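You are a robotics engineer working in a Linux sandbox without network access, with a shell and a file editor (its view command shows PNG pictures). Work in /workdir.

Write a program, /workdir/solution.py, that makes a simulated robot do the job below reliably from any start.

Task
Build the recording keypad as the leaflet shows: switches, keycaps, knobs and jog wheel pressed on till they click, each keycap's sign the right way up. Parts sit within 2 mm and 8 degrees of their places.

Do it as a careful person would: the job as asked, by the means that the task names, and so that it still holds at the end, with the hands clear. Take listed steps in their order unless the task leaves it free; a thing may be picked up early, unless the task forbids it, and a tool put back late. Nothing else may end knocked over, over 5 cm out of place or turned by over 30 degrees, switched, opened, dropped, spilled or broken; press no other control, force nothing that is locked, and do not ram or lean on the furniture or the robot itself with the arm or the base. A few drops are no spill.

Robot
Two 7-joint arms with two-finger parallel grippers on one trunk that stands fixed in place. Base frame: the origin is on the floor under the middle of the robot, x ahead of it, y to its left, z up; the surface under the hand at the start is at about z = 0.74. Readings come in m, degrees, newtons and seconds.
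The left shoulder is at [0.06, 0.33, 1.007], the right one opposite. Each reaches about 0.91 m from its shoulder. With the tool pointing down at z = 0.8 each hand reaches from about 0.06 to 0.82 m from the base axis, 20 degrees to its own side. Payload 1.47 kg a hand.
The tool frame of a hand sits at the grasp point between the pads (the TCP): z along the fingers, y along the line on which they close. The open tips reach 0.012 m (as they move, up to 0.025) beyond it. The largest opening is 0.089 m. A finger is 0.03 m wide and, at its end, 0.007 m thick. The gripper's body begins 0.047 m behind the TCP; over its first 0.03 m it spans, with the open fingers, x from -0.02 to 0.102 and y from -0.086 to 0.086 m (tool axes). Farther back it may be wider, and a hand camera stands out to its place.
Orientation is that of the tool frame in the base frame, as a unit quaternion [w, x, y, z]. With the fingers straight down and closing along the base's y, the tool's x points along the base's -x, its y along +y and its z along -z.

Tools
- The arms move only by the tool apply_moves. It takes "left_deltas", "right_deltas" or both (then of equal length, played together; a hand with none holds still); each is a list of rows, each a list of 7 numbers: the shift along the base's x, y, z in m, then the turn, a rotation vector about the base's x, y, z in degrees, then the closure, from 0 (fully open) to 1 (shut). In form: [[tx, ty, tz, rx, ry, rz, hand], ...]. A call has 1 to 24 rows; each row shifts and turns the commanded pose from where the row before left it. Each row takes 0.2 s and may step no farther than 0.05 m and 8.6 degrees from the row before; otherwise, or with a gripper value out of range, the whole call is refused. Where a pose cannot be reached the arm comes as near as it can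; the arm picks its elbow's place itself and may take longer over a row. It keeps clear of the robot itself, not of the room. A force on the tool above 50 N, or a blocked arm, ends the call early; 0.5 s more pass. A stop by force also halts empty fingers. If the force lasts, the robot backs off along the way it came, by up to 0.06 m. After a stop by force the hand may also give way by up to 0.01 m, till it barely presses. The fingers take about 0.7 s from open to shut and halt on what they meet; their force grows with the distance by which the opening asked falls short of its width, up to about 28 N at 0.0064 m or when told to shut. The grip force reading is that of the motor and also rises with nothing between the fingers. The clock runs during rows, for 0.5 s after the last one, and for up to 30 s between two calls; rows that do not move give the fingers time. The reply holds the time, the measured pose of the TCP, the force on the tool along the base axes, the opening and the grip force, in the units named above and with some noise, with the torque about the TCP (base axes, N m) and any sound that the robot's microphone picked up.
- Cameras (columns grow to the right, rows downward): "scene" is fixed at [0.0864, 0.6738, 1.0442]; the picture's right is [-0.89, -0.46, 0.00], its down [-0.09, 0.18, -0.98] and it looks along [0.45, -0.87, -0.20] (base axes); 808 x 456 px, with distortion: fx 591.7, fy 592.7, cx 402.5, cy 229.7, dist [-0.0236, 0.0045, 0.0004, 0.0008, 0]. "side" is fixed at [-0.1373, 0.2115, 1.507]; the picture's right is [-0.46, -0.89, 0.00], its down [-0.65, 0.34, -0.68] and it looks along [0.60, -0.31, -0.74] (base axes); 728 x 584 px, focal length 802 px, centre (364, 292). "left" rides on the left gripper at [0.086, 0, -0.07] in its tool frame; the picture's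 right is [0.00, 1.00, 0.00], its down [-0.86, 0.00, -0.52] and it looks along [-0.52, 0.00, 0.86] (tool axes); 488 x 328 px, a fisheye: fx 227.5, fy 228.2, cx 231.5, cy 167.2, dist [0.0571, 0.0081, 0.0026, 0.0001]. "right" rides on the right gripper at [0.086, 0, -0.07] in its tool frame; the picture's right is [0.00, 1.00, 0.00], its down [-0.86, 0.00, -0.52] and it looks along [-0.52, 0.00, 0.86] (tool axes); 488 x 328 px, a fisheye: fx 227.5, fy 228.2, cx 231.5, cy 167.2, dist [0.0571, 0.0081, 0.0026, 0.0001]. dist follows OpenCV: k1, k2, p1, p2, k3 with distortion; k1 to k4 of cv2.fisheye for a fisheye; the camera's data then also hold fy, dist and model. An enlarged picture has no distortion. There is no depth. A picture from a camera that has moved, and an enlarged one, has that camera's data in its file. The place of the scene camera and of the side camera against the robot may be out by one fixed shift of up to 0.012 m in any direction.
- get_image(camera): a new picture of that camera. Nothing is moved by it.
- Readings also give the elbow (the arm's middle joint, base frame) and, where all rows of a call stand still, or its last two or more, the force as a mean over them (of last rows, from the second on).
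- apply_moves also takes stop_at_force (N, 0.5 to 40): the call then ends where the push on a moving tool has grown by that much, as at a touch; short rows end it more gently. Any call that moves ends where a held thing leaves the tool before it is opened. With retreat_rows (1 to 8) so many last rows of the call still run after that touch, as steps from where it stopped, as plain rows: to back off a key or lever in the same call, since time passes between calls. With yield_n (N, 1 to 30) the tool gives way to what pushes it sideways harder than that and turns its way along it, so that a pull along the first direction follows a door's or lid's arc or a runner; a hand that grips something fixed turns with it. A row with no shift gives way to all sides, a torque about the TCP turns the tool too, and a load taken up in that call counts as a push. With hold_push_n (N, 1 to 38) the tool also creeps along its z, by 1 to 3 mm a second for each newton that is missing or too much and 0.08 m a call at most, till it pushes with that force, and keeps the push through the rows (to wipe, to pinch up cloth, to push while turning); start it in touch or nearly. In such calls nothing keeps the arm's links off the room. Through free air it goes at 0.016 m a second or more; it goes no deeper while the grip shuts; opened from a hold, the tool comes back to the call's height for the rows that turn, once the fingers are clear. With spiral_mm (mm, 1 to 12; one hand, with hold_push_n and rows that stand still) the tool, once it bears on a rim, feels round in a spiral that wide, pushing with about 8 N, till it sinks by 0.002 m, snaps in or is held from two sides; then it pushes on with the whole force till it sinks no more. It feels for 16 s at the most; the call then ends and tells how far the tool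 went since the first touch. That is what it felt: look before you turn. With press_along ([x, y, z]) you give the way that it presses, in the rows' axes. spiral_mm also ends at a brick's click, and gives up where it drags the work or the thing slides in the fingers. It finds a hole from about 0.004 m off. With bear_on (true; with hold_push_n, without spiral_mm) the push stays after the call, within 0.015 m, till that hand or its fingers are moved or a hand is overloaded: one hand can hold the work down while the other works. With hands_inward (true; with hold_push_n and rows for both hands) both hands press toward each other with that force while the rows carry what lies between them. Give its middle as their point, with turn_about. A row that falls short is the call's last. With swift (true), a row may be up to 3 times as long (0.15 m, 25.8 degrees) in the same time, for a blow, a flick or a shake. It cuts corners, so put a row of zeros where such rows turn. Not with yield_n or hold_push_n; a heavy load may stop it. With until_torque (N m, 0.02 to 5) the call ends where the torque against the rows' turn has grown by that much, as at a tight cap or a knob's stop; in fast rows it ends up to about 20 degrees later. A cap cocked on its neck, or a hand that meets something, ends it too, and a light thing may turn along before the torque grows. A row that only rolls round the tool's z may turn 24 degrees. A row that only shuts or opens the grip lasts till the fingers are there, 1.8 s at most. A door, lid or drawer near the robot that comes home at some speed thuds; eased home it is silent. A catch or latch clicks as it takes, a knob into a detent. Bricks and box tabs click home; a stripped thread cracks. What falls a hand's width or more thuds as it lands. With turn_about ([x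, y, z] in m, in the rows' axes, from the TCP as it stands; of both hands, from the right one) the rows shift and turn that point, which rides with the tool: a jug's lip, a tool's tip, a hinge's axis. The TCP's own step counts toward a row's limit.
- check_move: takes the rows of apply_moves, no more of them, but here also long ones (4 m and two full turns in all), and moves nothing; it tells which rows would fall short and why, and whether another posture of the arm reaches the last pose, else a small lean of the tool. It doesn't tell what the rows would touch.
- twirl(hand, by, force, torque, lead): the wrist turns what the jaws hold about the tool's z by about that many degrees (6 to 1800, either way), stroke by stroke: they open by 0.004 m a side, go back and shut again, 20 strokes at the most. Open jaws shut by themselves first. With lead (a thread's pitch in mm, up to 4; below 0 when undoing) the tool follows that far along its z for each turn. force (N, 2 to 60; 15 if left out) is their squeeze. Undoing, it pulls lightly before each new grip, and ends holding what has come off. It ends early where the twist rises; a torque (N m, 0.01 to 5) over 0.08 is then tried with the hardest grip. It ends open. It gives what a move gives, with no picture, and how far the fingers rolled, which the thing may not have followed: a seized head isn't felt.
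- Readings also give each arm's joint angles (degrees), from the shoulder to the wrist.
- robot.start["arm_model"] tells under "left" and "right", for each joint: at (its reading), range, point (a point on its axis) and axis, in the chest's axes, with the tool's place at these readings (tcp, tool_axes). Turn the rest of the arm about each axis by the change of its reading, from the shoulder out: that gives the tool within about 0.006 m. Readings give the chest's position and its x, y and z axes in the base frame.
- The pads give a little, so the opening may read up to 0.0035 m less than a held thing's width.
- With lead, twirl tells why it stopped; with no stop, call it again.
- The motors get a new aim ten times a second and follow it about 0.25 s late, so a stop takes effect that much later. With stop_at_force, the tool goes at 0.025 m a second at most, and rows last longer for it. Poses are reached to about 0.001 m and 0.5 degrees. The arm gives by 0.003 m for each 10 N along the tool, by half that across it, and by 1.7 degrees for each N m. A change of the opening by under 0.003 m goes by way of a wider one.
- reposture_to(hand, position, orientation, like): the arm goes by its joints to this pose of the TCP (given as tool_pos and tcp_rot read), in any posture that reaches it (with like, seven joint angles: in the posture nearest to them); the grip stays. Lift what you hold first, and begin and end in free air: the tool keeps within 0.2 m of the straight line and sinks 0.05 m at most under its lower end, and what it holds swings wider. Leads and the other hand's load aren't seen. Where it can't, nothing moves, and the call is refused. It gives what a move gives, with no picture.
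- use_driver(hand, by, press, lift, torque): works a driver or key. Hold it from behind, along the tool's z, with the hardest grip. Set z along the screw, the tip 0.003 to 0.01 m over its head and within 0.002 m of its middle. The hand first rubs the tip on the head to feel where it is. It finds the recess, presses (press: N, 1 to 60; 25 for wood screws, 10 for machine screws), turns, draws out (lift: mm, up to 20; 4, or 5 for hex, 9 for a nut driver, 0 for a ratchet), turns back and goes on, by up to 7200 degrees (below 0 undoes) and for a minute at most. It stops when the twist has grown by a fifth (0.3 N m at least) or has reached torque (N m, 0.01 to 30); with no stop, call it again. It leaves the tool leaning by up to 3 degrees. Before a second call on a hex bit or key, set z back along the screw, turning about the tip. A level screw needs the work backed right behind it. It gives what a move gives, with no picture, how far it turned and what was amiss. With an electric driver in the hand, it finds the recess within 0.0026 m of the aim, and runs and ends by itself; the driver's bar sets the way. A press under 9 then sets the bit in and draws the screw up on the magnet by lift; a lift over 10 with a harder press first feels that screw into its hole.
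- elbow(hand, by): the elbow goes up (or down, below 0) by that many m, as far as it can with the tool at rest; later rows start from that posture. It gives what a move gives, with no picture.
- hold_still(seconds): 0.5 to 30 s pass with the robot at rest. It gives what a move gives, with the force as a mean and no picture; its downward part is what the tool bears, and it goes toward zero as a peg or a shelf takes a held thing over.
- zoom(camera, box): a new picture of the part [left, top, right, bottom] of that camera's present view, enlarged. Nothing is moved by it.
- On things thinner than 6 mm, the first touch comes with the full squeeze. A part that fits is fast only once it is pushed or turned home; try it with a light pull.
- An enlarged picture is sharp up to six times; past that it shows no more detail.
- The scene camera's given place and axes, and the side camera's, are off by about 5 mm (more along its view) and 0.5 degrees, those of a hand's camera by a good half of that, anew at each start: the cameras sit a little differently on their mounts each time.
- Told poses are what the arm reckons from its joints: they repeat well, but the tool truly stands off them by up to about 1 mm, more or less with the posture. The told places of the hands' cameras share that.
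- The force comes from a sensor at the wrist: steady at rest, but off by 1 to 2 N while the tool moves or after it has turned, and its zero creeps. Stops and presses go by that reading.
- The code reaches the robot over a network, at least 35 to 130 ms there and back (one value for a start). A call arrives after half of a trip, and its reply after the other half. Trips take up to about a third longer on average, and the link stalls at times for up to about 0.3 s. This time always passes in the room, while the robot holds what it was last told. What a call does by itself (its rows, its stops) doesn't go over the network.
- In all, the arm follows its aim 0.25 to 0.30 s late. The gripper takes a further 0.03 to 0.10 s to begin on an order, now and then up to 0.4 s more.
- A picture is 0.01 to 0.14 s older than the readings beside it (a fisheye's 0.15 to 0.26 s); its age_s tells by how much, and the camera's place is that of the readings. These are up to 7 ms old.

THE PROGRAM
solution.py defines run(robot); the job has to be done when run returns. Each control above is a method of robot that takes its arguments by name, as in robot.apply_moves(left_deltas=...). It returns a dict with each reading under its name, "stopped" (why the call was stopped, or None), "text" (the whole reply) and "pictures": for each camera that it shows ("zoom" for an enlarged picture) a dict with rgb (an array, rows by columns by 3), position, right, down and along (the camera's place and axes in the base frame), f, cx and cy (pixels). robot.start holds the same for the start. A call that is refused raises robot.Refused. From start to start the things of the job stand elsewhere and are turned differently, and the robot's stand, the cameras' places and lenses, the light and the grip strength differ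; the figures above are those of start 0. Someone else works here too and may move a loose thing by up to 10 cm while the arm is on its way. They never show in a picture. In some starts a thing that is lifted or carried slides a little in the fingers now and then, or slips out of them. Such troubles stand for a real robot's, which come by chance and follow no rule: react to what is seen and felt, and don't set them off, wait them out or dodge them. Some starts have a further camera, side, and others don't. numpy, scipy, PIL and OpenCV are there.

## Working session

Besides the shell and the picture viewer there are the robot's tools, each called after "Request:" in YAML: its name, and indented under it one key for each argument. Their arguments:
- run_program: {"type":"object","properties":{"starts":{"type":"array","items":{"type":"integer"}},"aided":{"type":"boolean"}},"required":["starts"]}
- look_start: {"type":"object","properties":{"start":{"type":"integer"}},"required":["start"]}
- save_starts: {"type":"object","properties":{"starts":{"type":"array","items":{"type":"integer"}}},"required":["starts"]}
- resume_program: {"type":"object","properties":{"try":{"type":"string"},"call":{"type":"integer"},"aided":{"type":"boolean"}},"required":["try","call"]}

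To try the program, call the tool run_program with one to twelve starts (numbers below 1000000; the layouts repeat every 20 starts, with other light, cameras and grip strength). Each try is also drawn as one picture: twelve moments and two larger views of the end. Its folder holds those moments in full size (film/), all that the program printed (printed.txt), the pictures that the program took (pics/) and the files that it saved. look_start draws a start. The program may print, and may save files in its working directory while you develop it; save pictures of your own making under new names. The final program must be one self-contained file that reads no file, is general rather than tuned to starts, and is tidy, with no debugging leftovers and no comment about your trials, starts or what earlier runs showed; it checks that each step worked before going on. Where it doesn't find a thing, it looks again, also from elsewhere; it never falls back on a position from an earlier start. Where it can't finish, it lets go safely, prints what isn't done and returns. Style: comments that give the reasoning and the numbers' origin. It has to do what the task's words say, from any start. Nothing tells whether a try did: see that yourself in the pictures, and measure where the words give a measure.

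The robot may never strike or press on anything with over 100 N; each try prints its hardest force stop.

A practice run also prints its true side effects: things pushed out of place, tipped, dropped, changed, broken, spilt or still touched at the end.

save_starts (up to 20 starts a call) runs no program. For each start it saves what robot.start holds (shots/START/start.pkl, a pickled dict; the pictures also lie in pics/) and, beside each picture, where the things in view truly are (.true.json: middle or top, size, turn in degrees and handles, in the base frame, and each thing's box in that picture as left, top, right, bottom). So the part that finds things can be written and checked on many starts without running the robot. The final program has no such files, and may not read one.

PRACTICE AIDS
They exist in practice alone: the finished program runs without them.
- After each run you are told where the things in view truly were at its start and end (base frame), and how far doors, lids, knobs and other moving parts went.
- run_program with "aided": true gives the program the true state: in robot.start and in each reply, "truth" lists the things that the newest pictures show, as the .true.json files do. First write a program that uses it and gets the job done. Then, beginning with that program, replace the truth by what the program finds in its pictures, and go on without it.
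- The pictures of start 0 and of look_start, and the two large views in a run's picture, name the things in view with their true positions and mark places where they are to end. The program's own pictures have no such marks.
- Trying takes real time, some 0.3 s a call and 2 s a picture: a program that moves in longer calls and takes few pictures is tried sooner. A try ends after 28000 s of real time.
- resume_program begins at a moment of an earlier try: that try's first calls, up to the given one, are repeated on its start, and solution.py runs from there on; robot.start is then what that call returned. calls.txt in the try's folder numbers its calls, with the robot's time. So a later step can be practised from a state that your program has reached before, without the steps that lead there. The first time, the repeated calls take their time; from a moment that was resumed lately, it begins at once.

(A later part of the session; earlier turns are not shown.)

```bash
cd /workdir; ls; wc -l dev/p*.py; cat dev/build.py; cat dev/p0_head.py; cat dev/p6_job.py
```

```text
data
dev
pics
runs
shots
solution.py
start0
view
    8 dev/p0_head.py
  280 dev/p1_geometry.py
  286 dev/p2_parts.py
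  221 dev/p3_arm.py
  254 dev/p4_table.py
  181 dev/p5_plan.py
  403 dev/p6_job.py
 1633 total
"""python3 dev/build.py final|dev : writes /workdir/solution.py"""
import sys,glob,re
if sys.argv[1]=='dev':
    open('/workdir/solution.py','w').write("import sys\nsys.path.insert(0,'/workdir/dev')\nfrom runner import run\n")
else:
    parts=[''.join(l for l in open(f) if not l.rstrip().endswith('# DEV')).strip('\n') for f in sorted(glob.glob('/workdir/dev/p[0-9]_*.py'))]
    text=parts[0]+'\n'+'\n\n\n'.join(parts[1:])+'\n'
    open('/workdir/solution.py','w').write(text)
    compile(text,'solution.py','exec')
    print(len(text.splitlines()),'lines; longest',max(map(len,text.splitlines())))
"""Build the recording keypad as its leaflet shows.

The hand cameras survey the table, and edge models of the case and the parts are
fitted to their pictures. Each part is then looked at from close by, taken, seen
again in the fingers, and pressed into its slot till the microphone hears it click.
A part that has fallen over, or that the arm at the case cannot take well, is first
stood up or put elsewhere. After any surprise the table is surveyed anew.
"""
from p5_plan import *  # DEV
def note(*a): pass  # DEV

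# ---------------------------------------------------------------------------
# The job
# ---------------------------------------------------------------------------

CLEAR = TABLE + 57      # fingers this high are well above the finished keypad's 41 mm


class Job:
    def __init__(self, robot):
        self.table = Table()
        self.arms = [Arm(robot, 'right'), Arm(robot, 'left')]
        self.surveys = 0
        self.in_doubt = True            # whether the table has to be looked over before the next move

    # -- Getting about ------------------------------------------------------

    def travel(self, arm, target):
        """Bring hand and load over target, by the lowest, straightest way that clears everything."""
        for other in self.arms:
            if other is not arm:
                self.park(other)
        arm.parked = False
        points = arm.outside()
        # A load goes just over what lies below: if it slips, it has little to fall and does not bounce far.
        clearance = 7 if arm.load and self.table.unaccounted() < 2 else 25
        # A loose part may have been put where the table was bare.
        heights = ndimage.maximum_filter(self.table.heights(), 5).clip(TABLE + SWITCH.height) + clearance

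        def rises(poses):
            swept = np.einsum('nij,kj->nki', poses[:, :3, :3], points) + poses[:, None, :3, 3]
            return (heights[cells(swept)] - swept[..., 2]).max(1).clip(0)

        end, ways = raised(target, rises(target[None])[0]), []
        for via_x in None, 420, 330:        # a bend toward the robot leads round the leaflets
            via = [pose((via_x, *(arm.tool + end)[1:3, 3] / 2), arm.tool[:3, :3])] if via_x else []
            poses = np.array(arm.route(via + [end], 10))
            levels = ndimage.maximum_filter1d(poses[:, 2, 3] + rises(poses), 7)     # 30 mm early and late
            cramped = np.sum(np.linalg.norm(poses[:, :2, 3] - arm.shoulder[:2], axis=1) < 240)
            poses[:, 2, 3] = levels
            ways.append((len(poses) + 10 * cramped + abs(np.diff(levels)).sum() / 10, poses))
        poses = min(ways, key=lambda way: way[0])[1]
        if end[2, 3] > target[2, 3] + 65: note('note stay', round(end[2, 3] - target[2, 3]))  # DEV
        # The arm cuts corners, so it waits a row after rising. Pictures are up to
        # 0.26 s old, so two rows at rest come before any is taken.
        arm.go(*poses[[0, 0]], *poses[3:-1:3], poses[-1], end, end, end)

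    def park(self, arm):
        """High beside the table, out of the other arm's way, with the elbow up again."""
        if not arm.parked:
            arm.move(raised(arm.tool, max(0, 1050 - arm.position[2])))
            arm.reposture(tool_pose((300, arm.sign * 520, 1070), -arm.sign * 70))
            arm.parked = True

    # -- Looking ------------------------------------------------------------

    def survey_views(self):
        """Pictures of the whole table. Each survey stands a little elsewhere, to see past things."""
        x, aside = ((500, 0), (440, 60), (560, -50))[self.surveys % 3]
        self.surveys += 1
        views = []
        for arm in self.arms:
            for other in self.arms:
                self.park(other)
            arm.parked = False
            own = []
            for y in 466, 276, 86:
                # The camera looks outward; the two boxes cover all that the fingers leave free.
                arm.move(*[tool_pose((x, arm.sign * (y + aside), 1050), -arm.sign * 90)] * 3)
                own += [arm.zoom(box) for box in ((85, 10, 240, 175), (223, 10, 378, 175))]
            arm.wood = wood_colour(own)
            views += own
        return views

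    def survey(self):
        views = self.survey_views()
        if not self.table.find_case(views):
            raise Trouble('the case was not found')
        self.table.map_ground(views)
        for arm in self.arms[::-1]:
            if not arm.calibrated:
                self.table.map_clutter()
                self.calibrate(arm)
                self.table.find_case(views)
                self.table.map_ground(views)
        self.table.find_parts(views)
        self.table.map_clutter()
        self.in_doubt = False
        note('survey', self.table.case[:3, 3], round(heading(self.table.case[:3, 0]), 1), ' '.join(f"{p.kind.name[:6]}:{p.score:.2f}@{p.middle[0]:.0f},{p.middle[1]:.0f}" + ('' if p.upright else f'/T{tilt_of(p.frame):.0f}') for p in self.table.parts))  # DEV

    def calibrate(self, arm):
        """Find how the camera really sits on the hand, from the case seen at four turns of the wrist."""
        centre = apply(self.table.case, [-35, -10, 0])
        over, outward = arm.within_reach(centre, 300, 660), centre - arm.shoulder
        shape, sights = self.table.case_shape(), []
        for twist, height in (-135, 100), (-45, 150), (45, 100), (135, 130):
            self.travel(arm, tool_pose(over + height * UP, heading(outward) + arm.sign * twist))
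            view = arm.look(centre, 70)
            score, frame = self.table.fit_case(view, self.table.case, 20)
            if score > CASE_SURE:
                points, *edges = view.match(shape.at(frame), 2)
                sights.append((view, apply(inverse(frame), points), *edges))

        def misses(guess):
            mount = arm.told_mount @ pose(guess[:3], turn(guess[3:6]))
            case = level_pose(guess[6], guess[7], 0) @ self.table.case @ level_pose(0, 0, 0, guess[8])
            # Priors: the mount is good to 5 mm and 0.4 degrees, each told pose to 0.25 mm and 0.05.
            slips = guess[9:].reshape(-1, 6)
            result = [guess[:3] / 5, guess[3:6] / 0.4, (slips / np.repeat([0.25, 0.05], 3)).ravel()]
            for (view, points, found, across, weight), slip in zip(sights, slips):
                camera = view.tool @ pose(slip[:3], turn(slip[3:])) @ mount
                result.append(((view.project(apply(case, points), camera) - found) * across).sum(1) * weight)
            return np.concatenate(result)

        if len(sights) < 3:
            raise Trouble('the case was not found from close by')
        best = least_squares(misses, np.zeros(9 + 6 * len(sights)), loss='soft_l1').x
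        note('mount', arm.side, len(sights), best[:9], abs(best[9:]).max().round(2))  # DEV
        if abs(best[9:]).max() > 1.5:
            raise Trouble('the views of the case do not agree')
        arm.mount, arm.calibrated = arm.told_mount @ pose(best[:3], turn(best[3:6])), True

    def inspect(self, arm, part, yaw):
        """Look at a loose part from close above, if need be from two sides, and put its frame right."""
        kind, table = part.kind, self.table
        arm.set_gap(opening_for(part))
        over = arm.within_reach(part.middle)[:2]
        for swivel in 0, -90 * np.sign(arm.twist(tool_pose((*over, 0), yaw))):
            self.travel(arm, tool_pose((*over, CLEAR + 33), yaw + swivel))
            view = arm.look(part.middle, 0.6 * kind.width + 20)
            cover = fingers(arm.gap).at(view.tool) + table.case_shape().at(table.case)
            floors, propped = table.floors(part.middle), False
            score, frame = locate(view, kind, part.middle, kind.tilts, floors, 14, cover)
            if score < CERTAIN and floors != [TABLE] or score < SURE:
                floors = np.arange(min(floors) - 3, max(floors) + 20, 10)       # from in a hole to on the keys
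                other_score, other = locate(view, kind, part.middle, LEANING, floors, 14, cover)
                note('examine', round(float(score), 2), round(float(other_score), 2), None if frame is None else round(tilt_of(frame)), None if other is None else round(tilt_of(other)))  # DEV
                if other_score - 0.04 > score:          # with so many freedoms, it has to fit better
                    score, frame, propped = other_score - 0.04, other, tilt_of(other) > 10
            note('inspect', kind.name, round(float(score), 2), None if frame is None else (apply(frame, kind.middle).round(1), round(heading(frame[:3, 0])), round(tilt_of(frame))), 'propped' * bool(propped))  # DEV
            # Nothing foreign lies on the case, so what the surveys keep finding there is taken on less.
            insisted = table.doubts(kind, part.middle) > 1 and table.off_case(part.middle) < 0
            if score > (0.35 if insisted else SURE) and table.has_room(Part(kind, frame)):
                part.frame, part.score, part.propped = frame if propped else kind.squared(frame), score, propped
                return
        self.table.parts.remove(part)
        self.table.doubted.append((kind, part.middle))
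        raise Trouble(f'the {kind.name} is not where it was seen')

    def check_hold(self, arm):
        """See how the load sits in the hand, and tell if it was made out.

        The pads fix all but a slide and a turn in their own plane.
        """
        kind, held = arm.load.kind, arm.load.frame
        view = arm.look(apply(arm.tool @ held, kind.middle), 0.6 * kind.width + 9)
        cover = fingers(arm.gap).at(view.tool)
        shape = (kind.shape if tilt_of(view.tool @ held) < UPRIGHT else kind.body).at(pose(-kind.middle))
        middle = held @ pose(kind.middle)
        # From the camera, a slide along the fingers looks like one across them, but for 1 % in size
        # for each mm. So it has to fit clearly better, as has a turn: each try bears a handicap.
        tries = [((x, 0, 0), 0, (2, 0.2, 0.3, 0.3, 1, 0.4), 0.01 * abs(x)) for x in (0, -1.5, 1.5)]
        tries += [((0, 0, z), pitch, (4, 0.2, 4, 1, 6 if pitch else 1.5, 0.4), 0.08 + 0.002 * abs(pitch))
                  for z in (0, -1.5, 1.5, -3, 3, 6) for pitch in (0, -12, 12, -25, 25)]
        fits = []
        for slide, pitch, spread, handicap in tries:
            frame = view.tool @ pose(middle[:3, 3] + slide, turn(0, pitch, 0) @ middle[:3, :3])
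            frame = view.fit(shape, frame, np.array(spread), 2.0, cover, view.tool[:3, :3])
            # Only edges count, as colours fade between the fingers.
            fits.append((view.agreement(shape.at(frame), cover) - handicap, frame))
        score, frame = max(fits, key=lambda fit: fit[0])
        change = inverse(view.tool) @ frame  # DEV
        note('hold', round(float(score), 2), (change[:3, 3] - middle[:3, 3]).round(1), rotation_vector(change[:3, :3] @ middle[:3, :3].T).round(1), 'gap', round(arm.gap, 1))  # DEV
        if score > LIKELY:
            arm.load.frame = inverse(view.tool) @ frame @ pose(-kind.middle)
        return score > LIKELY

    def sight_case(self, arm, slot):
        """The case's frame as this arm sees it from where it is, the view, and what blocks it."""
        view = arm.look(apply(self.table.case, slot.frame[:3, 3]), 65)
        load = arm.load.kind.body.at(arm.load.frame) if arm.load else Shape()
        cover = (fingers(arm.gap) + load).at(view.tool)
        score, frame = self.table.fit_case(view, self.table.case, 0, cover)
        if score < 0.55:        # a fit that has caught only some of the edges scores up to 0.45
            score, frame = max((score, frame), self.table.fit_case(view, self.table.case, 20, cover),
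                               key=lambda fit: fit[0])
        note('case', round(score, 2), frame[:3, 3].round(1), round(heading(frame[:3, 0]), 1))  # DEV
        if score < CASE_SURE:
            raise Trouble('the case is not where it was')
        self.table.case = level_pose(*frame[:2, 3], PLATE, heading(frame[:3, 0]))
        return raised(self.table.case, frame[2, 3] - PLATE), view, cover

    def confirm(self, arm, slot):
        """See the slot's part within 1 mm and 4 degrees of its seat, from this side or another."""
        for swivel in 0, -90 * np.sign(arm.twist(arm.tool)):
            if swivel:
                self.travel(arm, tool_pose(arm.position, tool_yaw(arm.tool) + swivel))
            case, view, cover = self.sight_case(arm, slot)
            for other in self.table.slots:
                if other.filled and other is not slot:
                    cover += other.kind.body.at(case @ other.frame)
            cover += CASE_BODY.at(case)
            seat, spread = case @ slot.frame, np.array([1, 1, 0.3, 0, 0, 3 * bool(slot.kind.period)])
            frame = view.fit(slot.kind.shape, seat, spread, 1.0, cover)
            score, off = merit(view, slot.kind, frame, cover), inverse(seat) @ frame
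            note('home', slot.kind.name, round(float(score), 2), off[:3, 3].round(1), round(heading(off[:3, 0]), 1))  # DEV
            if score > LIKELY and np.linalg.norm(off[:3, 3]) < 1 and abs(heading(off[:3, 0])) < 4:
                return True
        return False

    # -- Handling -----------------------------------------------------------

    def pick_up(self, plan, part):
        arm, kind = plan.arm, part.kind
        arm.set_gap(opening_for(part))
        self.travel(arm, plan.pick)
        arm.descend(plan.pick)
        arm.grip(0)
        note('grip', round(arm.gap, 1), (arm.position - plan.pick[:3, 3]).round(1), arm.joints.round().astype(int))  # DEV
        if not kind.width - PAD_GIVE < arm.gap < opening_for(part) - 3:
            raise Trouble(f'the fingers did not close on the {kind.name}')
        self.table.parts.remove(part)
        # The pads centre the part between them; along them it stays where it stood.
        held = plan.held.copy()
        held[[0, 2], 3] = (inverse(arm.tool) @ plan.pick @ plan.held)[[0, 2], 3]
        arm.load = Part(kind, held)

    def let_go(self, arm):
        """Take any push or pull off, open a little, and rise clear."""
        if abs(arm.force[2]) > 2:
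            arm.move(raised(arm.tool, arm.force[2] / 2.5))      # the arm gives by 1 mm for 2.5 N
        if arm.closure == 1:
            arm.grip(min(arm.gap + SLACK, FULL_GAP))
        arm.load = None
        arm.move(*[raised(arm.tool, max(0, CLEAR - lowest(arm.tool, arm.outside())))] * 3)

    def set_down(self, arm, goal):
        """Put the load on the table at goal."""
        kind = arm.load.kind
        self.travel(arm, goal @ inverse(arm.load.frame))
        self.check_hold(arm)
        put, middle = goal @ inverse(arm.load.frame), arm.load.middle
        lean = np.clip(lean_of(put), LEAN_LOW - 2, LEAN_HIGH + 2)
        put = tool_pose(apply(put, middle), tool_yaw(put), lean) @ pose(-middle)
        put = raised(put, TABLE - lowest(put, arm.outside()))
        arm.descend(raised(put, 15))
        if arm.move(raised(put, 4), step=3, stop_at_force=3):       # a part that has shifted touches early
            arm.move(raised(put, -2), step=1, stop_at_force=1.5)
        note('down', (arm.position - put[:3, 3]).round(1), round(lean), arm.force, bool(arm.stopped))  # DEV
        self.table.parts.append(Part(kind, put @ arm.load.frame))
        self.let_go(arm)

    def seat(self, arm, slot, goal):
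        """Press the load into its slot till it clicks."""
        kind = slot.kind
        on_case = inverse(self.table.case) @ goal
        for _ in range(3):
            self.travel(arm, raised(self.table.case @ on_case @ inverse(arm.load.frame), kind.stroke + 16))
            if not self.check_hold(arm):
                raise Trouble(f'the {kind.name} is not in the fingers as expected')
            case, _, _ = self.sight_case(arm, slot)
            put = case @ on_case @ inverse(arm.load.frame)
            if (lowest(put, hand_points(arm.gap)) < case[2, 3] + 0.5 or abs(arm.load.middle[0]) > 5.5
                    or tilt_of(put) < 172):
                raise Trouble(f'the {kind.name} has slid too far in the fingers')
            foot, place = arm.load.frame[:3, 3], (case @ on_case)[:3, 3]
            arm.descend(raised(put, kind.stroke + 10))
            arm.aim(foot, place, kind.stroke + np.array([6, 4, 2.5, 1.5]))
            off = apply(arm.tool, foot) - place  # DEV
            put = raised(arm.tool, place[2] - apply(arm.tool, foot)[2])
            clicks = arm.clicks
            # It clicks at about 3 N, and from 17 N on it slides in the fingers. The last 6 N come
            # without the guard, for after a stop the arm backs off and may pull the part out again.
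            if arm.move(put, step=2.5, stop_at_force=9):
                arm.move(raised(arm.tool, -2.5))
            note('press', arm.clicks > clicks, off[:2].round(1), (apply(arm.tool, foot) - place).round(1), arm.force, bool(arm.stopped))  # DEV
            if arm.clicks == clicks and 2 < arm.position[2] - put[2, 3] < kind.stroke + 2:
                arm.play([np.zeros(6)], hold_push_n=12, spiral_mm=2.5)      # it has caught on a rim
                note('press more spiral', arm.clicks > clicks, (apply(arm.tool, foot) - place).round(1), arm.force, arm.stopped[28:70] if arm.stopped else '')  # DEV
            if arm.clicks == clicks and arm.position[2] - put[2, 3] < 2:
                arm.move(raised(arm.tool, np.clip(arm.force[2] - 13, -12, 0) / 2.5), step=1)       # up to 13 N
                note('press more', arm.clicks > clicks, (arm.position - put[:3, 3]).round(1), arm.force, bool(arm.stopped))  # DEV
            if arm.clicks > clicks:
                self.let_go(arm)
                if arm.clicks == clicks:
                    raise Trouble(f'the {kind.name} has popped out again')
                slot.filled = True
                return
            arm.move(raised(arm.tool, kind.stroke + 12), step=5)
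        raise Trouble(f'the {kind.name} does not go in')

    def advance(self, slot, parts):
        """Bring the handiest of the parts into the slot, or one move nearer to it."""
        def plan_for(part):
            plan = Planner(self.table, self.arms, part, slot).best(part.frame)
            if plan.arm is None:
                raise Trouble(f'there is no room to handle the {part.kind.name}')
            return plan

        def awkwardness(part):
            return Planner(self.table, self.arms, part, slot).direct(part.frame, [part.middle]).cost

        # One that has fallen on the case is in the way of the others, so it comes first.
        likely = [part for part in parts if part.score > LIKELY]
        part = min([part for part in likely if self.table.off_case(part.middle) < 0]
                   or [part for part in likely if part.upright] or parts, key=awkwardness)
        plan = plan_for(part)
        for _ in range(2):      # the arm that takes the part has to have seen it itself
            arm = plan.arm
            self.inspect(arm, part, tool_yaw(plan.pick))
            plan = plan_for(part)
            if plan.arm is arm:
                break
        note('plan', plan.arm.side, round(plan.cost, 1), 'seat' if plan.seating else 'move', plan.pick[:3, 3].round(), 'tw', round(plan.arm.twist(plan.pick)), 'lean', round(lean_of(plan.pick)), plan.goal[:3, 3].round(), round(plan.arm.twist(plan.goal @ inverse(plan.held))), apply(plan.held, part.kind.middle).round(1))  # DEV
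        self.pick_up(plan, part)
        if plan.seating:
            try:
                self.seat(plan.arm, slot, plan.goal)
            except Trouble:     # this part, or one that was dropped earlier, may now be in the slot
                self.table.parts.append(Part(slot.kind, raised(plan.goal, slot.kind.stroke)))
                raise
            slot.confirmed = self.confirm(plan.arm, slot)
        elif part.propped:      # how it has settled between the pads is not known, so it goes to the table first
            plan.arm.move(plan.goal @ inverse(plan.arm.load.frame), step=2, stop_at_force=8)
            self.put_aside(plan.arm)
        else:
            self.set_down(plan.arm, plan.goal)

    def put_aside(self, arm):
        """Set the load down on a free spot, upright if the hand can lean that far."""
        kind, frame = arm.load.kind, arm.tool @ arm.load.frame
        tilt = 0 if tilt_of(frame) < -LEAN_LOW else min(kind.tilts, key=lambda t: abs(t - tilt_of(frame)))
        planner = Planner(self.table, [arm], Part(kind, frame))
        goals = planner.placings(kind.retilted(frame, tilt), 30)
        if goals:
            self.set_down(arm, planner.cheapest(frame, [arm.load.frame], goals).goal)

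    def recover(self):
        """Leave the hands empty and clear. What went wrong may have moved things, so all is in doubt."""
        self.in_doubt = True
        for arm in self.arms:
            for _ in range(3):
                with contextlib.suppress(Trouble):
                    if arm.load:
                        self.put_aside(arm)
            if not arm.parked:
                self.let_go(arm)

    def look_over(self):
        """Survey the table, from all three standpoints if need be."""
        for _ in range(3):
            try:
                return self.survey()
            except Trouble as trouble:
                note('TROUBLE', trouble)  # DEV
                self.recover()
                last_trouble = trouble
        raise last_trouble

    def fill(self, slot):
        """Work on one slot till it is filled, or till three surveys in a row show nothing for it."""
        vain_surveys = 0
        for _ in range(12):
            if self.in_doubt:
                self.look_over()
            parts = [part for part in self.table.parts if part.kind is slot.kind]
            vain_surveys = 0 if parts else vain_surveys + 1
            self.in_doubt = not parts
            try:
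                if parts:
                    self.advance(slot, parts)
            except Trouble as trouble:
                print(f'{slot.kind.name}: {trouble}')
                note('TROUBLE', trouble)  # DEV
                self.recover()
            if slot.filled or vain_surveys > 3:
                return

    def build(self):
        """Go through the leaflet's steps. A slot that was not managed gets a second turn within its step."""
        for step in self.table.steps:
            for slot in 2 * step:
                if not slot.filled and (slot.under is None or slot.under.filled):
                    self.fill(slot)


def run(robot):
    job = Job(robot)
    try:
        job.build()
    except Trouble as trouble:
        print('Stopped early:', trouble)
    job.recover()
    for arm in job.arms:
        job.park(arm)
    for slot in job.table.slots:
        if not slot.confirmed:
            print(f'Not done: the {slot.kind.name} at {slot.frame[:2, 3]} mm on the case',
                  'clicked, but was not seen home.' if slot.filled else 'is not on.')
    if all(slot.confirmed for slot in job.table.slots):
        print('All parts clicked and were seen home.')
```

```bash
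cd /workdir; cat dev/p1_geometry.py; cat dev/p2_parts.py
```

```text
import contextlib
import itertools

import cv2
import numpy as np
from scipy import ndimage
from scipy.optimize import least_squares
from scipy.spatial import ConvexHull
from scipy.spatial.transform import Rotation

# ---------------------------------------------------------------------------
# Geometry. Lengths are mm, angles degrees, poses 4 x 4 matrices.
# ---------------------------------------------------------------------------

UP = np.array([0.0, 0.0, 1.0])


def turn(*rotation_vector):
    return Rotation.from_rotvec(np.ravel(rotation_vector), degrees=True).as_matrix()


def rotation_vector(matrix):
    return Rotation.from_matrix(matrix).as_rotvec(degrees=True)


def wrap(angle, period=360.0):
    return (angle + period / 2) % period - period / 2


def heading(vector):
    return np.degrees(np.arctan2(vector[1], vector[0]))


def unit(vectors):
    return vectors / (np.linalg.norm(vectors, axis=-1, keepdims=True) + 1e-12)


def pose(position=(0, 0, 0), rotation=np.eye(3)):
    result = np.eye(4)
    result[:3, :3], result[:3, 3] = rotation, position
    return result


def level_pose(x, y, z, yaw=0.0):
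    return pose((x, y, z), turn(0, 0, yaw))


def inverse(frame):
    return pose(-frame[:3, :3].T @ frame[:3, 3], frame[:3, :3].T)


def apply(frame, points):
    return np.asarray(points, float) @ frame[:3, :3].T + frame[:3, 3]


def raised(frame, height):
    return pose((0, 0, height)) @ frame


def spins(step):
    return [level_pose(0, 0, 0, yaw) for yaw in range(0, 360, step)]


def tilt_of(frame):
    return np.degrees(np.arccos(np.clip(frame[2, 2], -1, 1)))


def lowest(frame, points):
    return apply(frame, points)[:, 2].min()


def grid(*axes):
    return np.array(list(itertools.product(*axes)), float)


def rectangle(length, width, z):
    return np.array([[x * length / 2, y * width / 2, z]
                     for x, y in ((1, 1), (-1, 1), (-1, -1), (1, -1))])


def square(width, z):
    return rectangle(width, width, z)


def circle(diameter, z, corners=32, at=(0, 0)):
    angle = np.arange(corners) * 2 * np.pi / corners
    return np.c_[at[0] + diameter / 2 * np.cos(angle), at[1] + diameter / 2 * np.sin(angle),
                 np.full(corners, z)]


def points_along(start, end, step):
    count = max(1, round(np.linalg.norm(end - start) / step))
    return start + (np.arange(count)[:, None] + 0.5) / count * (end - start)


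class Shape:
    """A thing as a camera sees it: points on its edges, and convex blocks that hide edges.

    Each row of edges holds a point, the edge's direction and the normals of the
    two faces that meet there. A smooth edge shows only where it is the outline.
    """

    def __init__(self, edges=np.zeros((0, 4, 3)), smooth=(), blocks=()):
        self.edges, self.smooth, self.blocks = edges, np.array(smooth, bool), list(blocks)

    def __add__(self, other):
        return Shape(np.r_[self.edges, other.edges], np.r_[self.smooth, other.smooth],
                     self.blocks + other.blocks)

    def at(self, frame):
        edges = self.edges @ frame[:3, :3].T
        edges[:, 0] += frame[:3, 3]
        blocks = [(planes @ inverse(frame), apply(frame, corners), colour)
                  for planes, corners, colour in self.blocks]
        return Shape(edges, self.smooth, blocks)

    @property
    def corners(self):
        return np.concatenate([corners for _, corners, _ in self.blocks])

    def encloses(self, points):
        """Whether any of the points lies inside a block."""
        return any((points @ planes[:, :3].T + planes[:, 3] < 0).all(1).any() for planes, _, _ in self.blocks)

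    def hides(self, points, eye):
        """Whether a block lies on the line from each point to the eye."""
        ray = unit(eye - points)
        start = points + 0.3 * ray          # a point on a block's own surface is not hidden
        hidden = np.zeros(len(points), bool)
        for planes, _, _ in self.blocks:
            slope = ray @ planes[:, :3].T + 1e-9
            crossing = -(start @ planes[:, :3].T + planes[:, 3] + 0.02) / slope
            enters = np.where(slope < 0, crossing, 0).max(1).clip(0)
            hidden |= enters < np.where(slope > 0, crossing, np.inf).min(1)
        return hidden

    def visible_edges(self, eye, cover=None):
        """Points and directions of the edges that show from eye, past the shape cover."""
        facing = np.einsum('nkj,nj->nk', self.edges[:, 2:], eye - self.edges[:, 0]) > 0
        edges = self.edges[np.where(self.smooth, facing[:, 0] != facing[:, 1], facing.any(1))]
        for shape in (self, cover or Shape()):
            edges = edges[~shape.hides(edges[:, 0], eye)]
        return edges[:, 0], edges[:, 1]


def block(colour, *rings, step=1.5):
    """The convex solid round the given rings of corners."""
    corners = np.concatenate(rings)
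    hull = ConvexHull(corners)
    edges, smooth = [], []
    for face, others in enumerate(hull.neighbors):
        for other in others[others > face]:
            normals = hull.equations[[face, other], :3]
            if normals[0] @ normals[1] < 0.9999:
                start, end = corners[np.intersect1d(*hull.simplices[[face, other]])]
                for point in points_along(start, end, step):
                    edges.append([point, unit(end - start), *normals])
                    smooth.append(normals[0] @ normals[1] > np.cos(np.radians(35)))
    planes = np.unique(hull.equations.round(5), axis=0)
    return Shape(np.array(edges), smooth, [(planes, corners, colour)])


def outline(ring, step=1.5):
    """A closed line drawn on a surface that faces up."""
    edges = [[point, unit(end - start), UP, UP] for start, end in zip(ring, np.roll(ring, 1, 0))
             for point in points_along(start, end, step)]
    return Shape(np.array(edges), [False] * len(edges))


# ---------------------------------------------------------------------------
# Pictures, and fitting shapes to them
# ---------------------------------------------------------------------------

class View:
    """An enlarged, and so undistorted, picture of a hand's camera."""

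    def __init__(self, picture, tool, arm):
        self.rgb, self.tool, self.arm = picture['rgb'], tool, arm
        self.focal = picture['f']
        self.centre = np.array([picture['cx'], picture['cy']])
        self.size = np.array(self.rgb.shape[1::-1])
        self.soft = cv2.GaussianBlur(self.rgb.astype(np.float32), (0, 0), 0.8)
        # Most of a picture is plain, so its median slope is the camera's grain.
        self.grain = np.median(np.linalg.norm(np.diff(self.soft[::4], axis=1), axis=2))

    @property
    def camera(self):
        return self.tool @ self.arm.mount

    @property
    def eye(self):
        return self.camera[:3, 3]

    def project(self, points, camera=None):
        local = apply(inverse(self.camera if camera is None else camera), points)
        return self.centre + self.focal * local[..., :2] / local[..., 2:].clip(1)

    def on_level(self, pixels, z):
        """Where the rays through the pixels meet the height z."""
        flat = (np.asarray(pixels, float) - self.centre) / self.focal
        rays = np.concatenate([flat, np.ones_like(flat[..., :1])], -1) @ self.camera[:3, :3].T
        return self.eye + rays * (z - self.eye[2]) / rays[..., 2:].clip(None, -1e-3)

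    def holds(self, pixels, margin=0):
        return ((pixels >= margin) & (pixels <= self.size - 1 - margin)).all(-1)

    def pixels_per_mm(self, point):
        return self.focal / max(apply(inverse(self.camera), point)[2], 1)

    def sample(self, pixels, image=None):
        """Interpolated values of image (the picture if left out) at a 2-D array of pixels."""
        return cv2.remap(self.soft if image is None else image, pixels.astype(np.float32), None,
                         cv2.INTER_LINEAR, borderMode=cv2.BORDER_REPLICATE)

    def edge_pixels(self, points, directions):
        """Where edge points show, and the unit vectors across the edges there."""
        pixels = self.project(points)
        along = unit(self.project(points + 0.1 * directions) - pixels)
        return pixels, along[:, ::-1] * [-1, 1]

    def nearest_edges(self, pixels, across, reach):
        """Offset along across to the likeliest edge within reach pixels, and its weight."""
        steps = np.arange(-np.ceil(reach) - 1, np.ceil(reach) + 1.1, 0.5)
        line = pixels[:, None] + steps[:, None] * across[:, None]
        aside = across[:, None, ::-1] * [-1, 1]
        left, middle, right = (self.sample(line + k * aside) for k in (-1.5, 0, 1.5))
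        profile = (left + middle + right) / 3
        slope = np.linalg.norm(profile[:, 2:] - profile[:, :-2], axis=2)
        before, here, after = slope[:, :-2], slope[:, 1:-1], slope[:, 2:]
        # An edge counts as far as it stands out from the grain and runs the expected way.
        askew = np.linalg.norm(right - left, axis=2)[:, 2:-2]
        contrast = here ** 2 / (here ** 2 + (2.5 * self.grain + 0.5) ** 2 + 0.5 * askew ** 2)
        merit = here ** 0.3 * contrast * (here >= before) * (here > after) / (1 + (steps[2:-2] / reach) ** 2)
        best = np.arange(len(pixels)), merit.argmax(1)
        peak = (before - after) / (2 * (before - 2 * here + after) - 1e-6)
        return steps[2:-2][best[1]] + 0.5 * peak[best].clip(-1, 1), contrast[best] * (merit[best] > 0)

    def match(self, shape, reach, cover=None):
        """Pair the shape's visible edge points with edges of the picture, up to reach pixels off."""
        points, directions = shape.visible_edges(self.eye, cover)
        pixels, across = self.edge_pixels(points, directions)
        seen = self.holds(pixels, 3)
        if seen.sum() < 8:
            return np.zeros((0, 3)), np.zeros((0, 2)), np.zeros((0, 2)), np.zeros(0)
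        offset, weight = self.nearest_edges(pixels[seen], across[seen], reach)
        return points[seen], pixels[seen] + offset[:, None] * across[seen], across[seen], weight

    def agreement(self, shape, cover=None, within=0.3):
        """The share, from 0 to 1, of the shape's edges that lie within so many mm of a real edge."""
        slack = max(0.8, within * self.pixels_per_mm(shape.edges[:, 0].mean(0)))
        points, found, across, weight = self.match(shape, 1.5 * slack, cover)
        miss = ((self.project(points) - found) * across).sum(1)
        return float(np.mean(weight * np.exp(-0.5 * (miss / slack) ** 2))) if len(miss) else 0.0

    def fit(self, shape, frame, spread, reach=1.5, cover=None, axes=np.eye(3)):
        """Move the shape from frame till its edges lie on the picture's.

        spread says how far frame may be off, as three shifts and three turns in
        the given axes; 0 holds a freedom fixed. Edges are sought reach mm far.
        """
        def moved(change):
            change = change * spread
            return pose(frame[:3, 3] + axes @ change[:3], turn(axes @ change[3:]) @ frame[:3, :3])

        change, scale = np.zeros(6), self.pixels_per_mm(frame[:3, 3])
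        for pixel_reach in np.geomspace(max(reach * scale, 2), max(0.25 * scale, 1.5), 4):
            points, found, across, weight = self.match(shape.at(moved(change)), pixel_reach, cover)
            local = apply(inverse(moved(change)), points)

            def misses(change):
                return ((self.project(apply(moved(change), local)) - found) * across).sum(1)

            slopes = np.transpose([misses(change + 1e-3 * e) - misses(change) for e in np.eye(6)]) * 1e3
            for _ in range(5):
                miss = misses(change)
                # Neighbouring points share their errors, so each counts as good to 0.3 mm only.
                trust = weight ** 2 / (1 + (3 * miss / pixel_reach) ** 2) ** 2 / (0.3 * scale) ** 2
                normal = slopes.T @ (trust[:, None] * slopes) + np.eye(6)
                change = change - np.linalg.solve(normal, slopes.T @ (trust * miss) + change)
        return moved(change)
from p1_geometry import *  # DEV

# ---------------------------------------------------------------------------
# The kit. Sizes were measured in close pictures and agree with the jaws'
# readings. A part's frame is at the middle of its foot; the case's is at the
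# middle of its top plate, with x toward the wheel and y toward the knobs.
# ---------------------------------------------------------------------------

TABLE = 740.0
PLATE = TABLE + 22.0
TRAY_POCKET, TRAY_TOP = TABLE + 5.0, TABLE + 13.3
UPRIGHT = 20                            # a part that tilts less than this is handled as if it stood
LEANING = (0, *range(25, 180, 15))      # the tilts to try for a part that leans on something


def rounded(length, width, radius, z):
    return np.concatenate([circle(2 * radius, z, 12, corner[:2])
                           for corner in rectangle(length - 2 * radius, width - 2 * radius, z)])


BAR = rectangle(9.6, 2.0, 0)[:, :2] - [0, 4.2]
# Outlines of the signs, the right way up as on the leaflet.
SIGNS = {
    'orange': [[(-1.0, 5.5), (-5.8, 2.1), (-1.0, -1.3), (-1.0, 1.2), (2.1, 1.2), (3.3, 0.1), (3.3, -1.7),
                (2.1, -2.9), (-2.4, -2.9), (-2.4, -4.7), (2.9, -4.7), (5.2, -2.6), (5.2, 1.0), (2.9, 3.0),
                (-1.0, 3.0)]],
    'purple': [[(4.9, 2.2), (-2.1, 5.1), (-3.6, 5.1), (-3.6, -5.4), (-2.1, -5.4), (-2.1, -0.6)]],
    'yellow': [[(-1.2, 5.1), (-4.2, -4.6), (4.2, -4.6), (2.1, 2.2), (0.5, -3.0), (-0.5, -2.7), (1.3, 3.2),
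                (1.7, 3.2), (1.2, 5.1)]],
    'white': [[(0.9, 5.1), (-0.6, 5.1), (-0.6, -1.3), (-1.8, -1.1), (-3.2, -1.6), (-4.2, -3.0), (-3.3, -4.5),
               (-1.6, -5.0), (0.1, -4.4), (0.9, -3.2), (0.9, 2.1), (4.8, 2.1)]],
    'blue': [[(-5.4, 0), (0, -3.8), (0, 3.8)], [(-0.3, 0), (4.7, -3.8), (4.7, 3.8)]],
    'black': [square(6.7, 0)[:, :2] + [0, 1.8], BAR],
    'green': [[(4.6, 0), (-3.2, 4.5), (-3.2, -4.5)]],
    'red': [circle(7.3, 0, 16, (0, 1.9))[:, :2], BAR],
}


class Kind:
    """One sort of part.

    width is what the jaws read on it, hold the height above its foot for the
    finger tips, seat the height of its foot over the plate when it is home,
    stroke how far above that it meets the hole's rim, the stem or the shaft,
    period the turn after which it looks the same (0: round), and tilts those
    at which it can rest on a level surface.
    """

    def __init__(self, name, colour, body, width, hold, seat, stroke, period, tilts, sign=()):
        self.name, self.colour, self.body, self.sign = name, colour, body, sign
        self.width, self.hold, self.seat, self.stroke = width, hold, seat, stroke
        self.period, self.tilts = period, tilts
        self.height = body.corners[:, 2].max()
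        self.middle = UP * self.height / 2
        self.diagonal = 2 * np.linalg.norm(body.corners - self.middle, axis=1).max()
        self.shape = sum((outline(np.c_[line, np.full(len(line), self.height)]) for line in sign), body)

    def resting(self, middle, floor, yaw, tilt, roll=0):
        """Its frame when it rests on the height floor, with its middle over the given point."""
        frame = pose((*middle[:2], 0), turn(0, 0, yaw) @ turn(0, tilt, 0) @ turn(0, 0, roll)) @ pose(-self.middle)
        return raised(frame, floor - lowest(frame, self.body.corners))

    def retilted(self, frame, tilt):
        """The frame turned about the part's middle, the shortest way, till it has this tilt."""
        middle, axis = apply(frame, self.middle), unit(np.cross(UP, frame[:3, 2]))
        return pose(middle, turn(axis * (tilt - tilt_of(frame)))) @ pose(-middle) @ frame

    def squared(self, frame):
        """The frame as the pads will set it: tilted about a level y axis only, or upright if nearly so."""
        yaw = heading(frame[:3, 1]) - 90
        tilt = np.degrees(np.arctan2(frame[:3, 2] @ turn(0, 0, yaw)[:, 0], frame[2, 2]))
        rotation = turn(0, 0, yaw + 180 * (tilt < -UPRIGHT)) @ turn(0, abs(tilt) * (abs(tilt) > UPRIGHT), 0)
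        return pose(apply(frame, self.middle), rotation) @ pose(-self.middle)


def keycap(colour):
    body = block(colour, rounded(17.9, 17.9, 1.5, 0), rounded(17.9, 17.9, 1.5, 7.6), rounded(15.7, 15.7, 1.5, 11))
    body += outline(square(6.2, 0)).at(pose(rotation=turn(180, 0, 0)))         # the socket's mouth
    return Kind(colour + ' keycap', colour, body, 17.7, 3.2, 7.7, 3.0, 360, (0, 90, 180), SIGNS[colour])


def knob(name, colour, width, top, height):
    body = block(colour, circle(width, 0), circle(width, height - 1.5), circle(top, height))
    body += outline(circle(8.4, 0, 16)).at(pose(rotation=turn(180, 0, 0)))     # the bore's mouth
    return Kind(name, colour, body, width, 5.0, 0.2, 11.9, 0, (0, 90, 180))


SWITCH = Kind(
    'switch', 'white',
    block('black', circle(4, 0, 12), circle(4, 2.3, 12))
    + block('black', square(10.8, 2.3), square(13.7, 3.5), square(13.7, 7.8))
    + block('white', square(15.7, 7.8), square(15.7, 8.6))
    + block('white', square(14, 8.6), square(13.9, 14.4), square(12.8, 15.1))
    + block('red', square(6.9, 15), square(6.9, 15.12))
    + block('red', rectangle(4, 1.4, 15.1), rectangle(4, 1.4, 18.5))
    + block('red', rectangle(1.4, 4, 15.1), rectangle(1.4, 4, 18.5)),
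    14.1, 10.2, -8.0, 8.0, 90, (0, 98, 77, 41, 142, 180))

CASE_BODY = block('grey', rounded(195.6, 139.6, 5, TABLE - PLATE), rounded(195.6, 139.6, 5, 0), step=4)
KEY_PITCH = 25
HOLE = outline(square(14.14, 0), 2)
SHAFT = block('grey', circle(6, 0, 16), circle(6, 11, 16), circle(4, 12.1, 16))


class Slot:
    """A place on the case: what goes there, what shows while it is empty, and what must be in first."""

    def __init__(self, kind, x, y, bare=Shape(), under=None):
        self.kind, self.bare, self.under = kind, bare.at(pose((x, y, 0))), under
        self.frame = pose((x, y, kind.seat))
        self.filled = self.confirmed = False       # heard to click home, and seen there afterwards


def leaflet_steps():
    """The slots of each of the leaflet's steps, filled as its picture from above shows."""
    holes = [(x, y) for y in (-1, -46) for x in range(-72, 4, KEY_PITCH)]
    switches = [Slot(SWITCH, x, y, HOLE) for x, y in holes]
    keycaps = [Slot(keycap(colour), x, y, under=switch) for colour, (x, y), switch in zip(SIGNS, holes, switches)]
    knobs = [Slot(knob(colour + ' knob', colour, 17.55, 16.1, 17), x, 47, SHAFT)
             for colour, x in (('gold', -68), ('teal', -26), ('pink', 16))]
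    return [switches, keycaps, knobs, [Slot(knob('jog wheel', 'white', 43.9, 42.2, 15.4), 60, -22, SHAFT)]]


# ---------------------------------------------------------------------------
# Telling the parts in a picture
# ---------------------------------------------------------------------------

# Colours as (log red/green, log blue/green), counted from white. Each camera is
# balanced on the table's wood, the one colour that is always in view.
TINTS = {'wood': (0.13, -0.27), 'grey': (-0.08, 0.12), 'white': (0.03, -0.03), 'black': (0.02, -0.03),
         'red': (0.93, -0.1), 'orange': (0.53, -0.73), 'gold': (0.21, -0.77), 'yellow': (0.13, -0.99),
         'green': (-0.5, -0.46), 'teal': (-1.2, 0.0), 'blue': (-0.32, 0.46), 'purple': (0.33, 0.56),
         'pink': (0.51, 0.14)}


def wood_colour(views):
    pixels = np.concatenate([view.soft[::4, ::4].reshape(-1, 3) for view in views])
    red, green, blue = pixels.T
    return np.median(pixels[(red > 1.25 * blue) & (green > blue) & (green > 60)], axis=0)


def likeness(view, pixels, colour):
    """How well, from 0 to 1, the view shows the named colour at a 2-D array of pixels."""
    def above(values, limit, softness):
        return 0.5 + 0.5 * np.tanh((values - limit) / softness)

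    logs = np.log((view.sample(pixels) + 8) / (view.arm.wood + 8))     # 8 keeps dark grain in bounds
    light = logs[..., 1]
    tint = logs[..., ::2] - logs[..., 1:2] + TINTS['wood']
    wanted = np.array(TINTS[colour])
    strength = np.linalg.norm(wanted)
    if strength < 0.2:
        neutral = np.exp(-0.5 * ((tint - wanted) ** 2).sum(-1) / 0.13 ** 2)
        if colour == 'black':
            return np.sqrt(neutral) * above(-light, 0.35, 0.25)
        return neutral * above(light, -0.45 if colour == 'white' else -0.9, 0.25)
    along, across = tint @ wanted / strength, tint @ (wanted[::-1] * [-1, 1]) / strength
    if colour == 'wood':        # sheen pales the wood and shade deepens it; the carpet is pale and redder
        return (above(along - 2 * across.clip(0), 0.17, 0.02) * above(-along, -0.54, 0.02)
                * above(-abs(across), -0.1, 0.02) * above(light, -1.0, 0.1))
    return np.exp(-0.5 * (np.arctan2(across, along) / 0.25) ** 2) * above(along, 0.62 * strength, 0.1)


def colour_match(view, shape, cover):
    """How well the picture shows each block's colour inside that block's outline."""
    labels = np.zeros(view.rgb.shape[:2], np.uint8)
    blocks = sorted(shape.blocks, key=lambda b: -np.linalg.norm(b[1].mean(0) - view.eye)) + cover.blocks
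    for number, (_, corners, _) in enumerate(blocks, 1):
        cv2.fillConvexPoly(labels, cv2.convexHull(view.project(corners).round().astype(np.int32)), number)
    logs, weights = [0.0], [1e-6]
    for colour in {colour for _, _, colour in shape.blocks}:
        numbers = [number for number, b in enumerate(blocks[:len(shape.blocks)], 1) if b[2] == colour]
        pixels = np.argwhere(np.isin(labels, numbers))[:, ::-1]
        if len(pixels):         # a geometric mean, so that each colour has to be there
            logs.append(np.log(likeness(view, pixels[None, ::1 + len(pixels) // 2000], colour).mean() + 0.01))
            weights.append(np.sqrt(len(pixels)))
    return np.exp(np.average(logs, weights=weights))


def sign_match(view, kind, frame):
    """Correlation of a keycap's top, taken to be at frame, with its sign."""
    drawn = np.zeros((130, 130), np.uint8)                  # 13 mm square, 10 pixels a mm
    for line in kind.sign:
        cv2.fillPoly(drawn, [np.round(np.array(line)[:, ::-1] * 10 + 64.5).astype(np.int32)], 255)
    steps = (np.arange(130) - 64.5) / 10
    seen = view.sample(view.project(apply(frame, grid(steps, steps, [kind.height])))[None]).sum(-1)
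    drawn = cv2.GaussianBlur(drawn, (0, 0), 3)
    dark_sign = kind.colour in ('orange', 'yellow', 'white')
    return np.corrcoef(drawn.ravel(), seen.ravel() * (-1 if dark_sign else 1))[0, 1]


def end_match(view, kind, frame):
    """How well, from 0 to 1, the end of a knob that faces the camera is plain, but for the bore in its foot.

    This tells the wheel from the microphone's mesh head and capsule holder, which have its size and colour.
    """
    sight = apply(inverse(frame), view.eye) - kind.middle
    if abs(sight[2]) < 0.25 * np.linalg.norm(sight):        # seen too nearly edge on to tell
        return 1.0
    steps = np.linspace(-0.4, 0.4, 21) * kind.width
    points = grid(steps, steps, [kind.height * (sight[2] > 0)]).reshape(21, 21, 3)
    light = np.log(view.sample(view.project(apply(frame, points))).mean(-1) + 8)
    radius = np.linalg.norm(points[..., :2], axis=2)
    # Shade and grain bend a plain face's brightness by up to 0.08 from point to point, a pattern by 0.25.
    rough = abs(ndimage.laplace(light))[(5.5 < radius) & (radius < 0.36 * kind.width)].mean()
    bore_shows = light[radius < 4.5].std() > 0.1
    return min(1.0, 0.1 / rough) * (1.0 if bore_shows == (sight[2] < 0) else 0.6)


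def merit(view, kind, frame, cover):
    """How sure it is, from 0 to 1, that a part of this kind is at frame: edges, colour and sign."""
    shape = kind.shape if tilt_of(frame) < UPRIGHT else kind.body
    score = view.agreement(shape.at(frame), cover) * min(1.0, 2 * colour_match(view, shape.at(frame), cover))
    if kind.sign:               # without the sign to go by, there is less to be sure of
        score *= np.clip(sign_match(view, kind, frame), 0, 1) ** 2 if shape is kind.shape else 0.7
    elif not kind.period:
        score *= end_match(view, kind, frame)
    return score


def slide_into_place(view, shape, frames, radius, grain, cover):
    """Shift each frame, level and by up to radius mm, to where the shape's edges fit best.

    The picture is shrunk to about grain mm a pixel and split by edge direction,
    so that all shifts are scored at once. Returns (score, frame), best first.
    """
    middle = apply(frames[0], shape.corners.mean(0))
    scale = view.pixels_per_mm(middle)
    shrink = min(1.0, 1 / (grain * scale))
    extent = (radius + 1.3 * np.linalg.norm(shape.corners - shape.corners.mean(0), axis=1).max()) * scale
    low = (view.project(middle) - extent).clip(0, view.size - 40).astype(int)
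    high = (view.project(middle) + extent).clip(low + 40, view.size).astype(int)
    small = cv2.resize(view.soft[low[1]:high[1], low[0]:high[0]], None, fx=shrink, fy=shrink,
                       interpolation=cv2.INTER_AREA)
    by_row, by_column = np.gradient(small, axis=(0, 1))
    slopes = np.array([np.linalg.norm(np.cos(a) * by_column + np.sin(a) * by_row, axis=2)
                       for a in np.arange(12) * np.pi / 12])
    slopes = (slopes - np.roll(slopes, 6, axis=0)).clip(0)
    # Edges stand out from their surroundings; the saturation keeps strong ones from ruling.
    slopes = slopes / (slopes + 4 + 0.5 * ndimage.uniform_filter(slopes, (1, 5, 5)))
    reach = int(np.ceil(radius * scale * shrink))
    slopes = np.pad(slopes, ((0, 0), (reach, reach), (reach, reach)))
    windows = np.lib.stride_tricks.sliding_window_view(slopes, (2 * reach + 1,) * 2, axis=(1, 2))
    results = []
    for frame in frames:
        pixels, across = view.edge_pixels(*shape.at(frame).visible_edges(view.eye, cover))
        pixels = np.round((pixels - low + 0.5) * shrink - 0.5).astype(int)
        seen = ((pixels >= 0) & (pixels < small.shape[1::-1])).all(1)
        if seen.sum() >= 12:
            column, row = pixels[seen].T
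            direction = np.round(np.arctan2(*across[seen].T[::-1]) * 12 / np.pi).astype(int) % 12
            scores = windows[direction, row, column].mean(0)
            best = np.array(np.unravel_index(scores.argmax(), scores.shape))[::-1]
            there = view.on_level(view.project(middle) + (best - reach) / shrink, middle[2])
            results.append((scores.max(), pose(there - middle) @ frame))
    return sorted(results, key=lambda result: -result[0])


# Merits: from close by a part in a pose that fits scores 0.6 to 0.9, and anything else under 0.45.
CERTAIN, SURE, LIKELY, FAINT = 0.65, 0.48, 0.28, 0.12


def locate(view, kind, point, tilts, floors, radius, cover=Shape()):
    """The best (merit, frame) for a part of this kind resting on one of the floors, around point."""
    best = 0.0, None
    for tilt, floor in itertools.product(tilts, floors):
        period = 360 if tilt % 180 else kind.period if tilt == 0 else min(kind.period, 90)
        shape = (kind.shape if tilt == 0 else kind.body).at(pose(-kind.middle))
        middle = view.on_level(view.project(point), floor + kind.height / 2)
        # Propped on something, a square part may also lie on any corner.
        rolls = range(0, 90, 15) if tilts is LEANING and tilt and kind.period else [0]
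        frames = [kind.resting(middle, floor, yaw, tilt, roll) @ pose(kind.middle)
                  for yaw in range(0, max(period, 1), 8 if tilt else 6) for roll in rolls]
        spread = ((3, 3, 4, 8, 8, 6) if tilts is LEANING
                  else (1.5, 1.5, 0.3, 0, 3 * bool(tilt % 180), 5 * bool(period)))
        for _, frame in slide_into_place(view, shape, frames, radius, 0.5, cover)[:3]:
            for _ in range(2 if tilts is LEANING else 1):
                frame = view.fit(shape, frame, np.array(spread), 1.0, cover, turn(0, 0, heading(frame[:3, 1]) - 90))
            # A few edges fit anywhere, so a part that would be mostly hidden counts for less.
            shown, whole = (len(shape.at(frame).visible_edges(view.eye, hiding)[0]) for hiding in (cover, None))
            frame = frame @ pose(-kind.middle)
            score = merit(view, kind, frame, cover) * min(1.0, 2 * shown / whole)
            best = max(best, (score, frame), key=lambda result: result[0])
        if best[0] > CERTAIN and tilts is not LEANING:
            break
    return best
```

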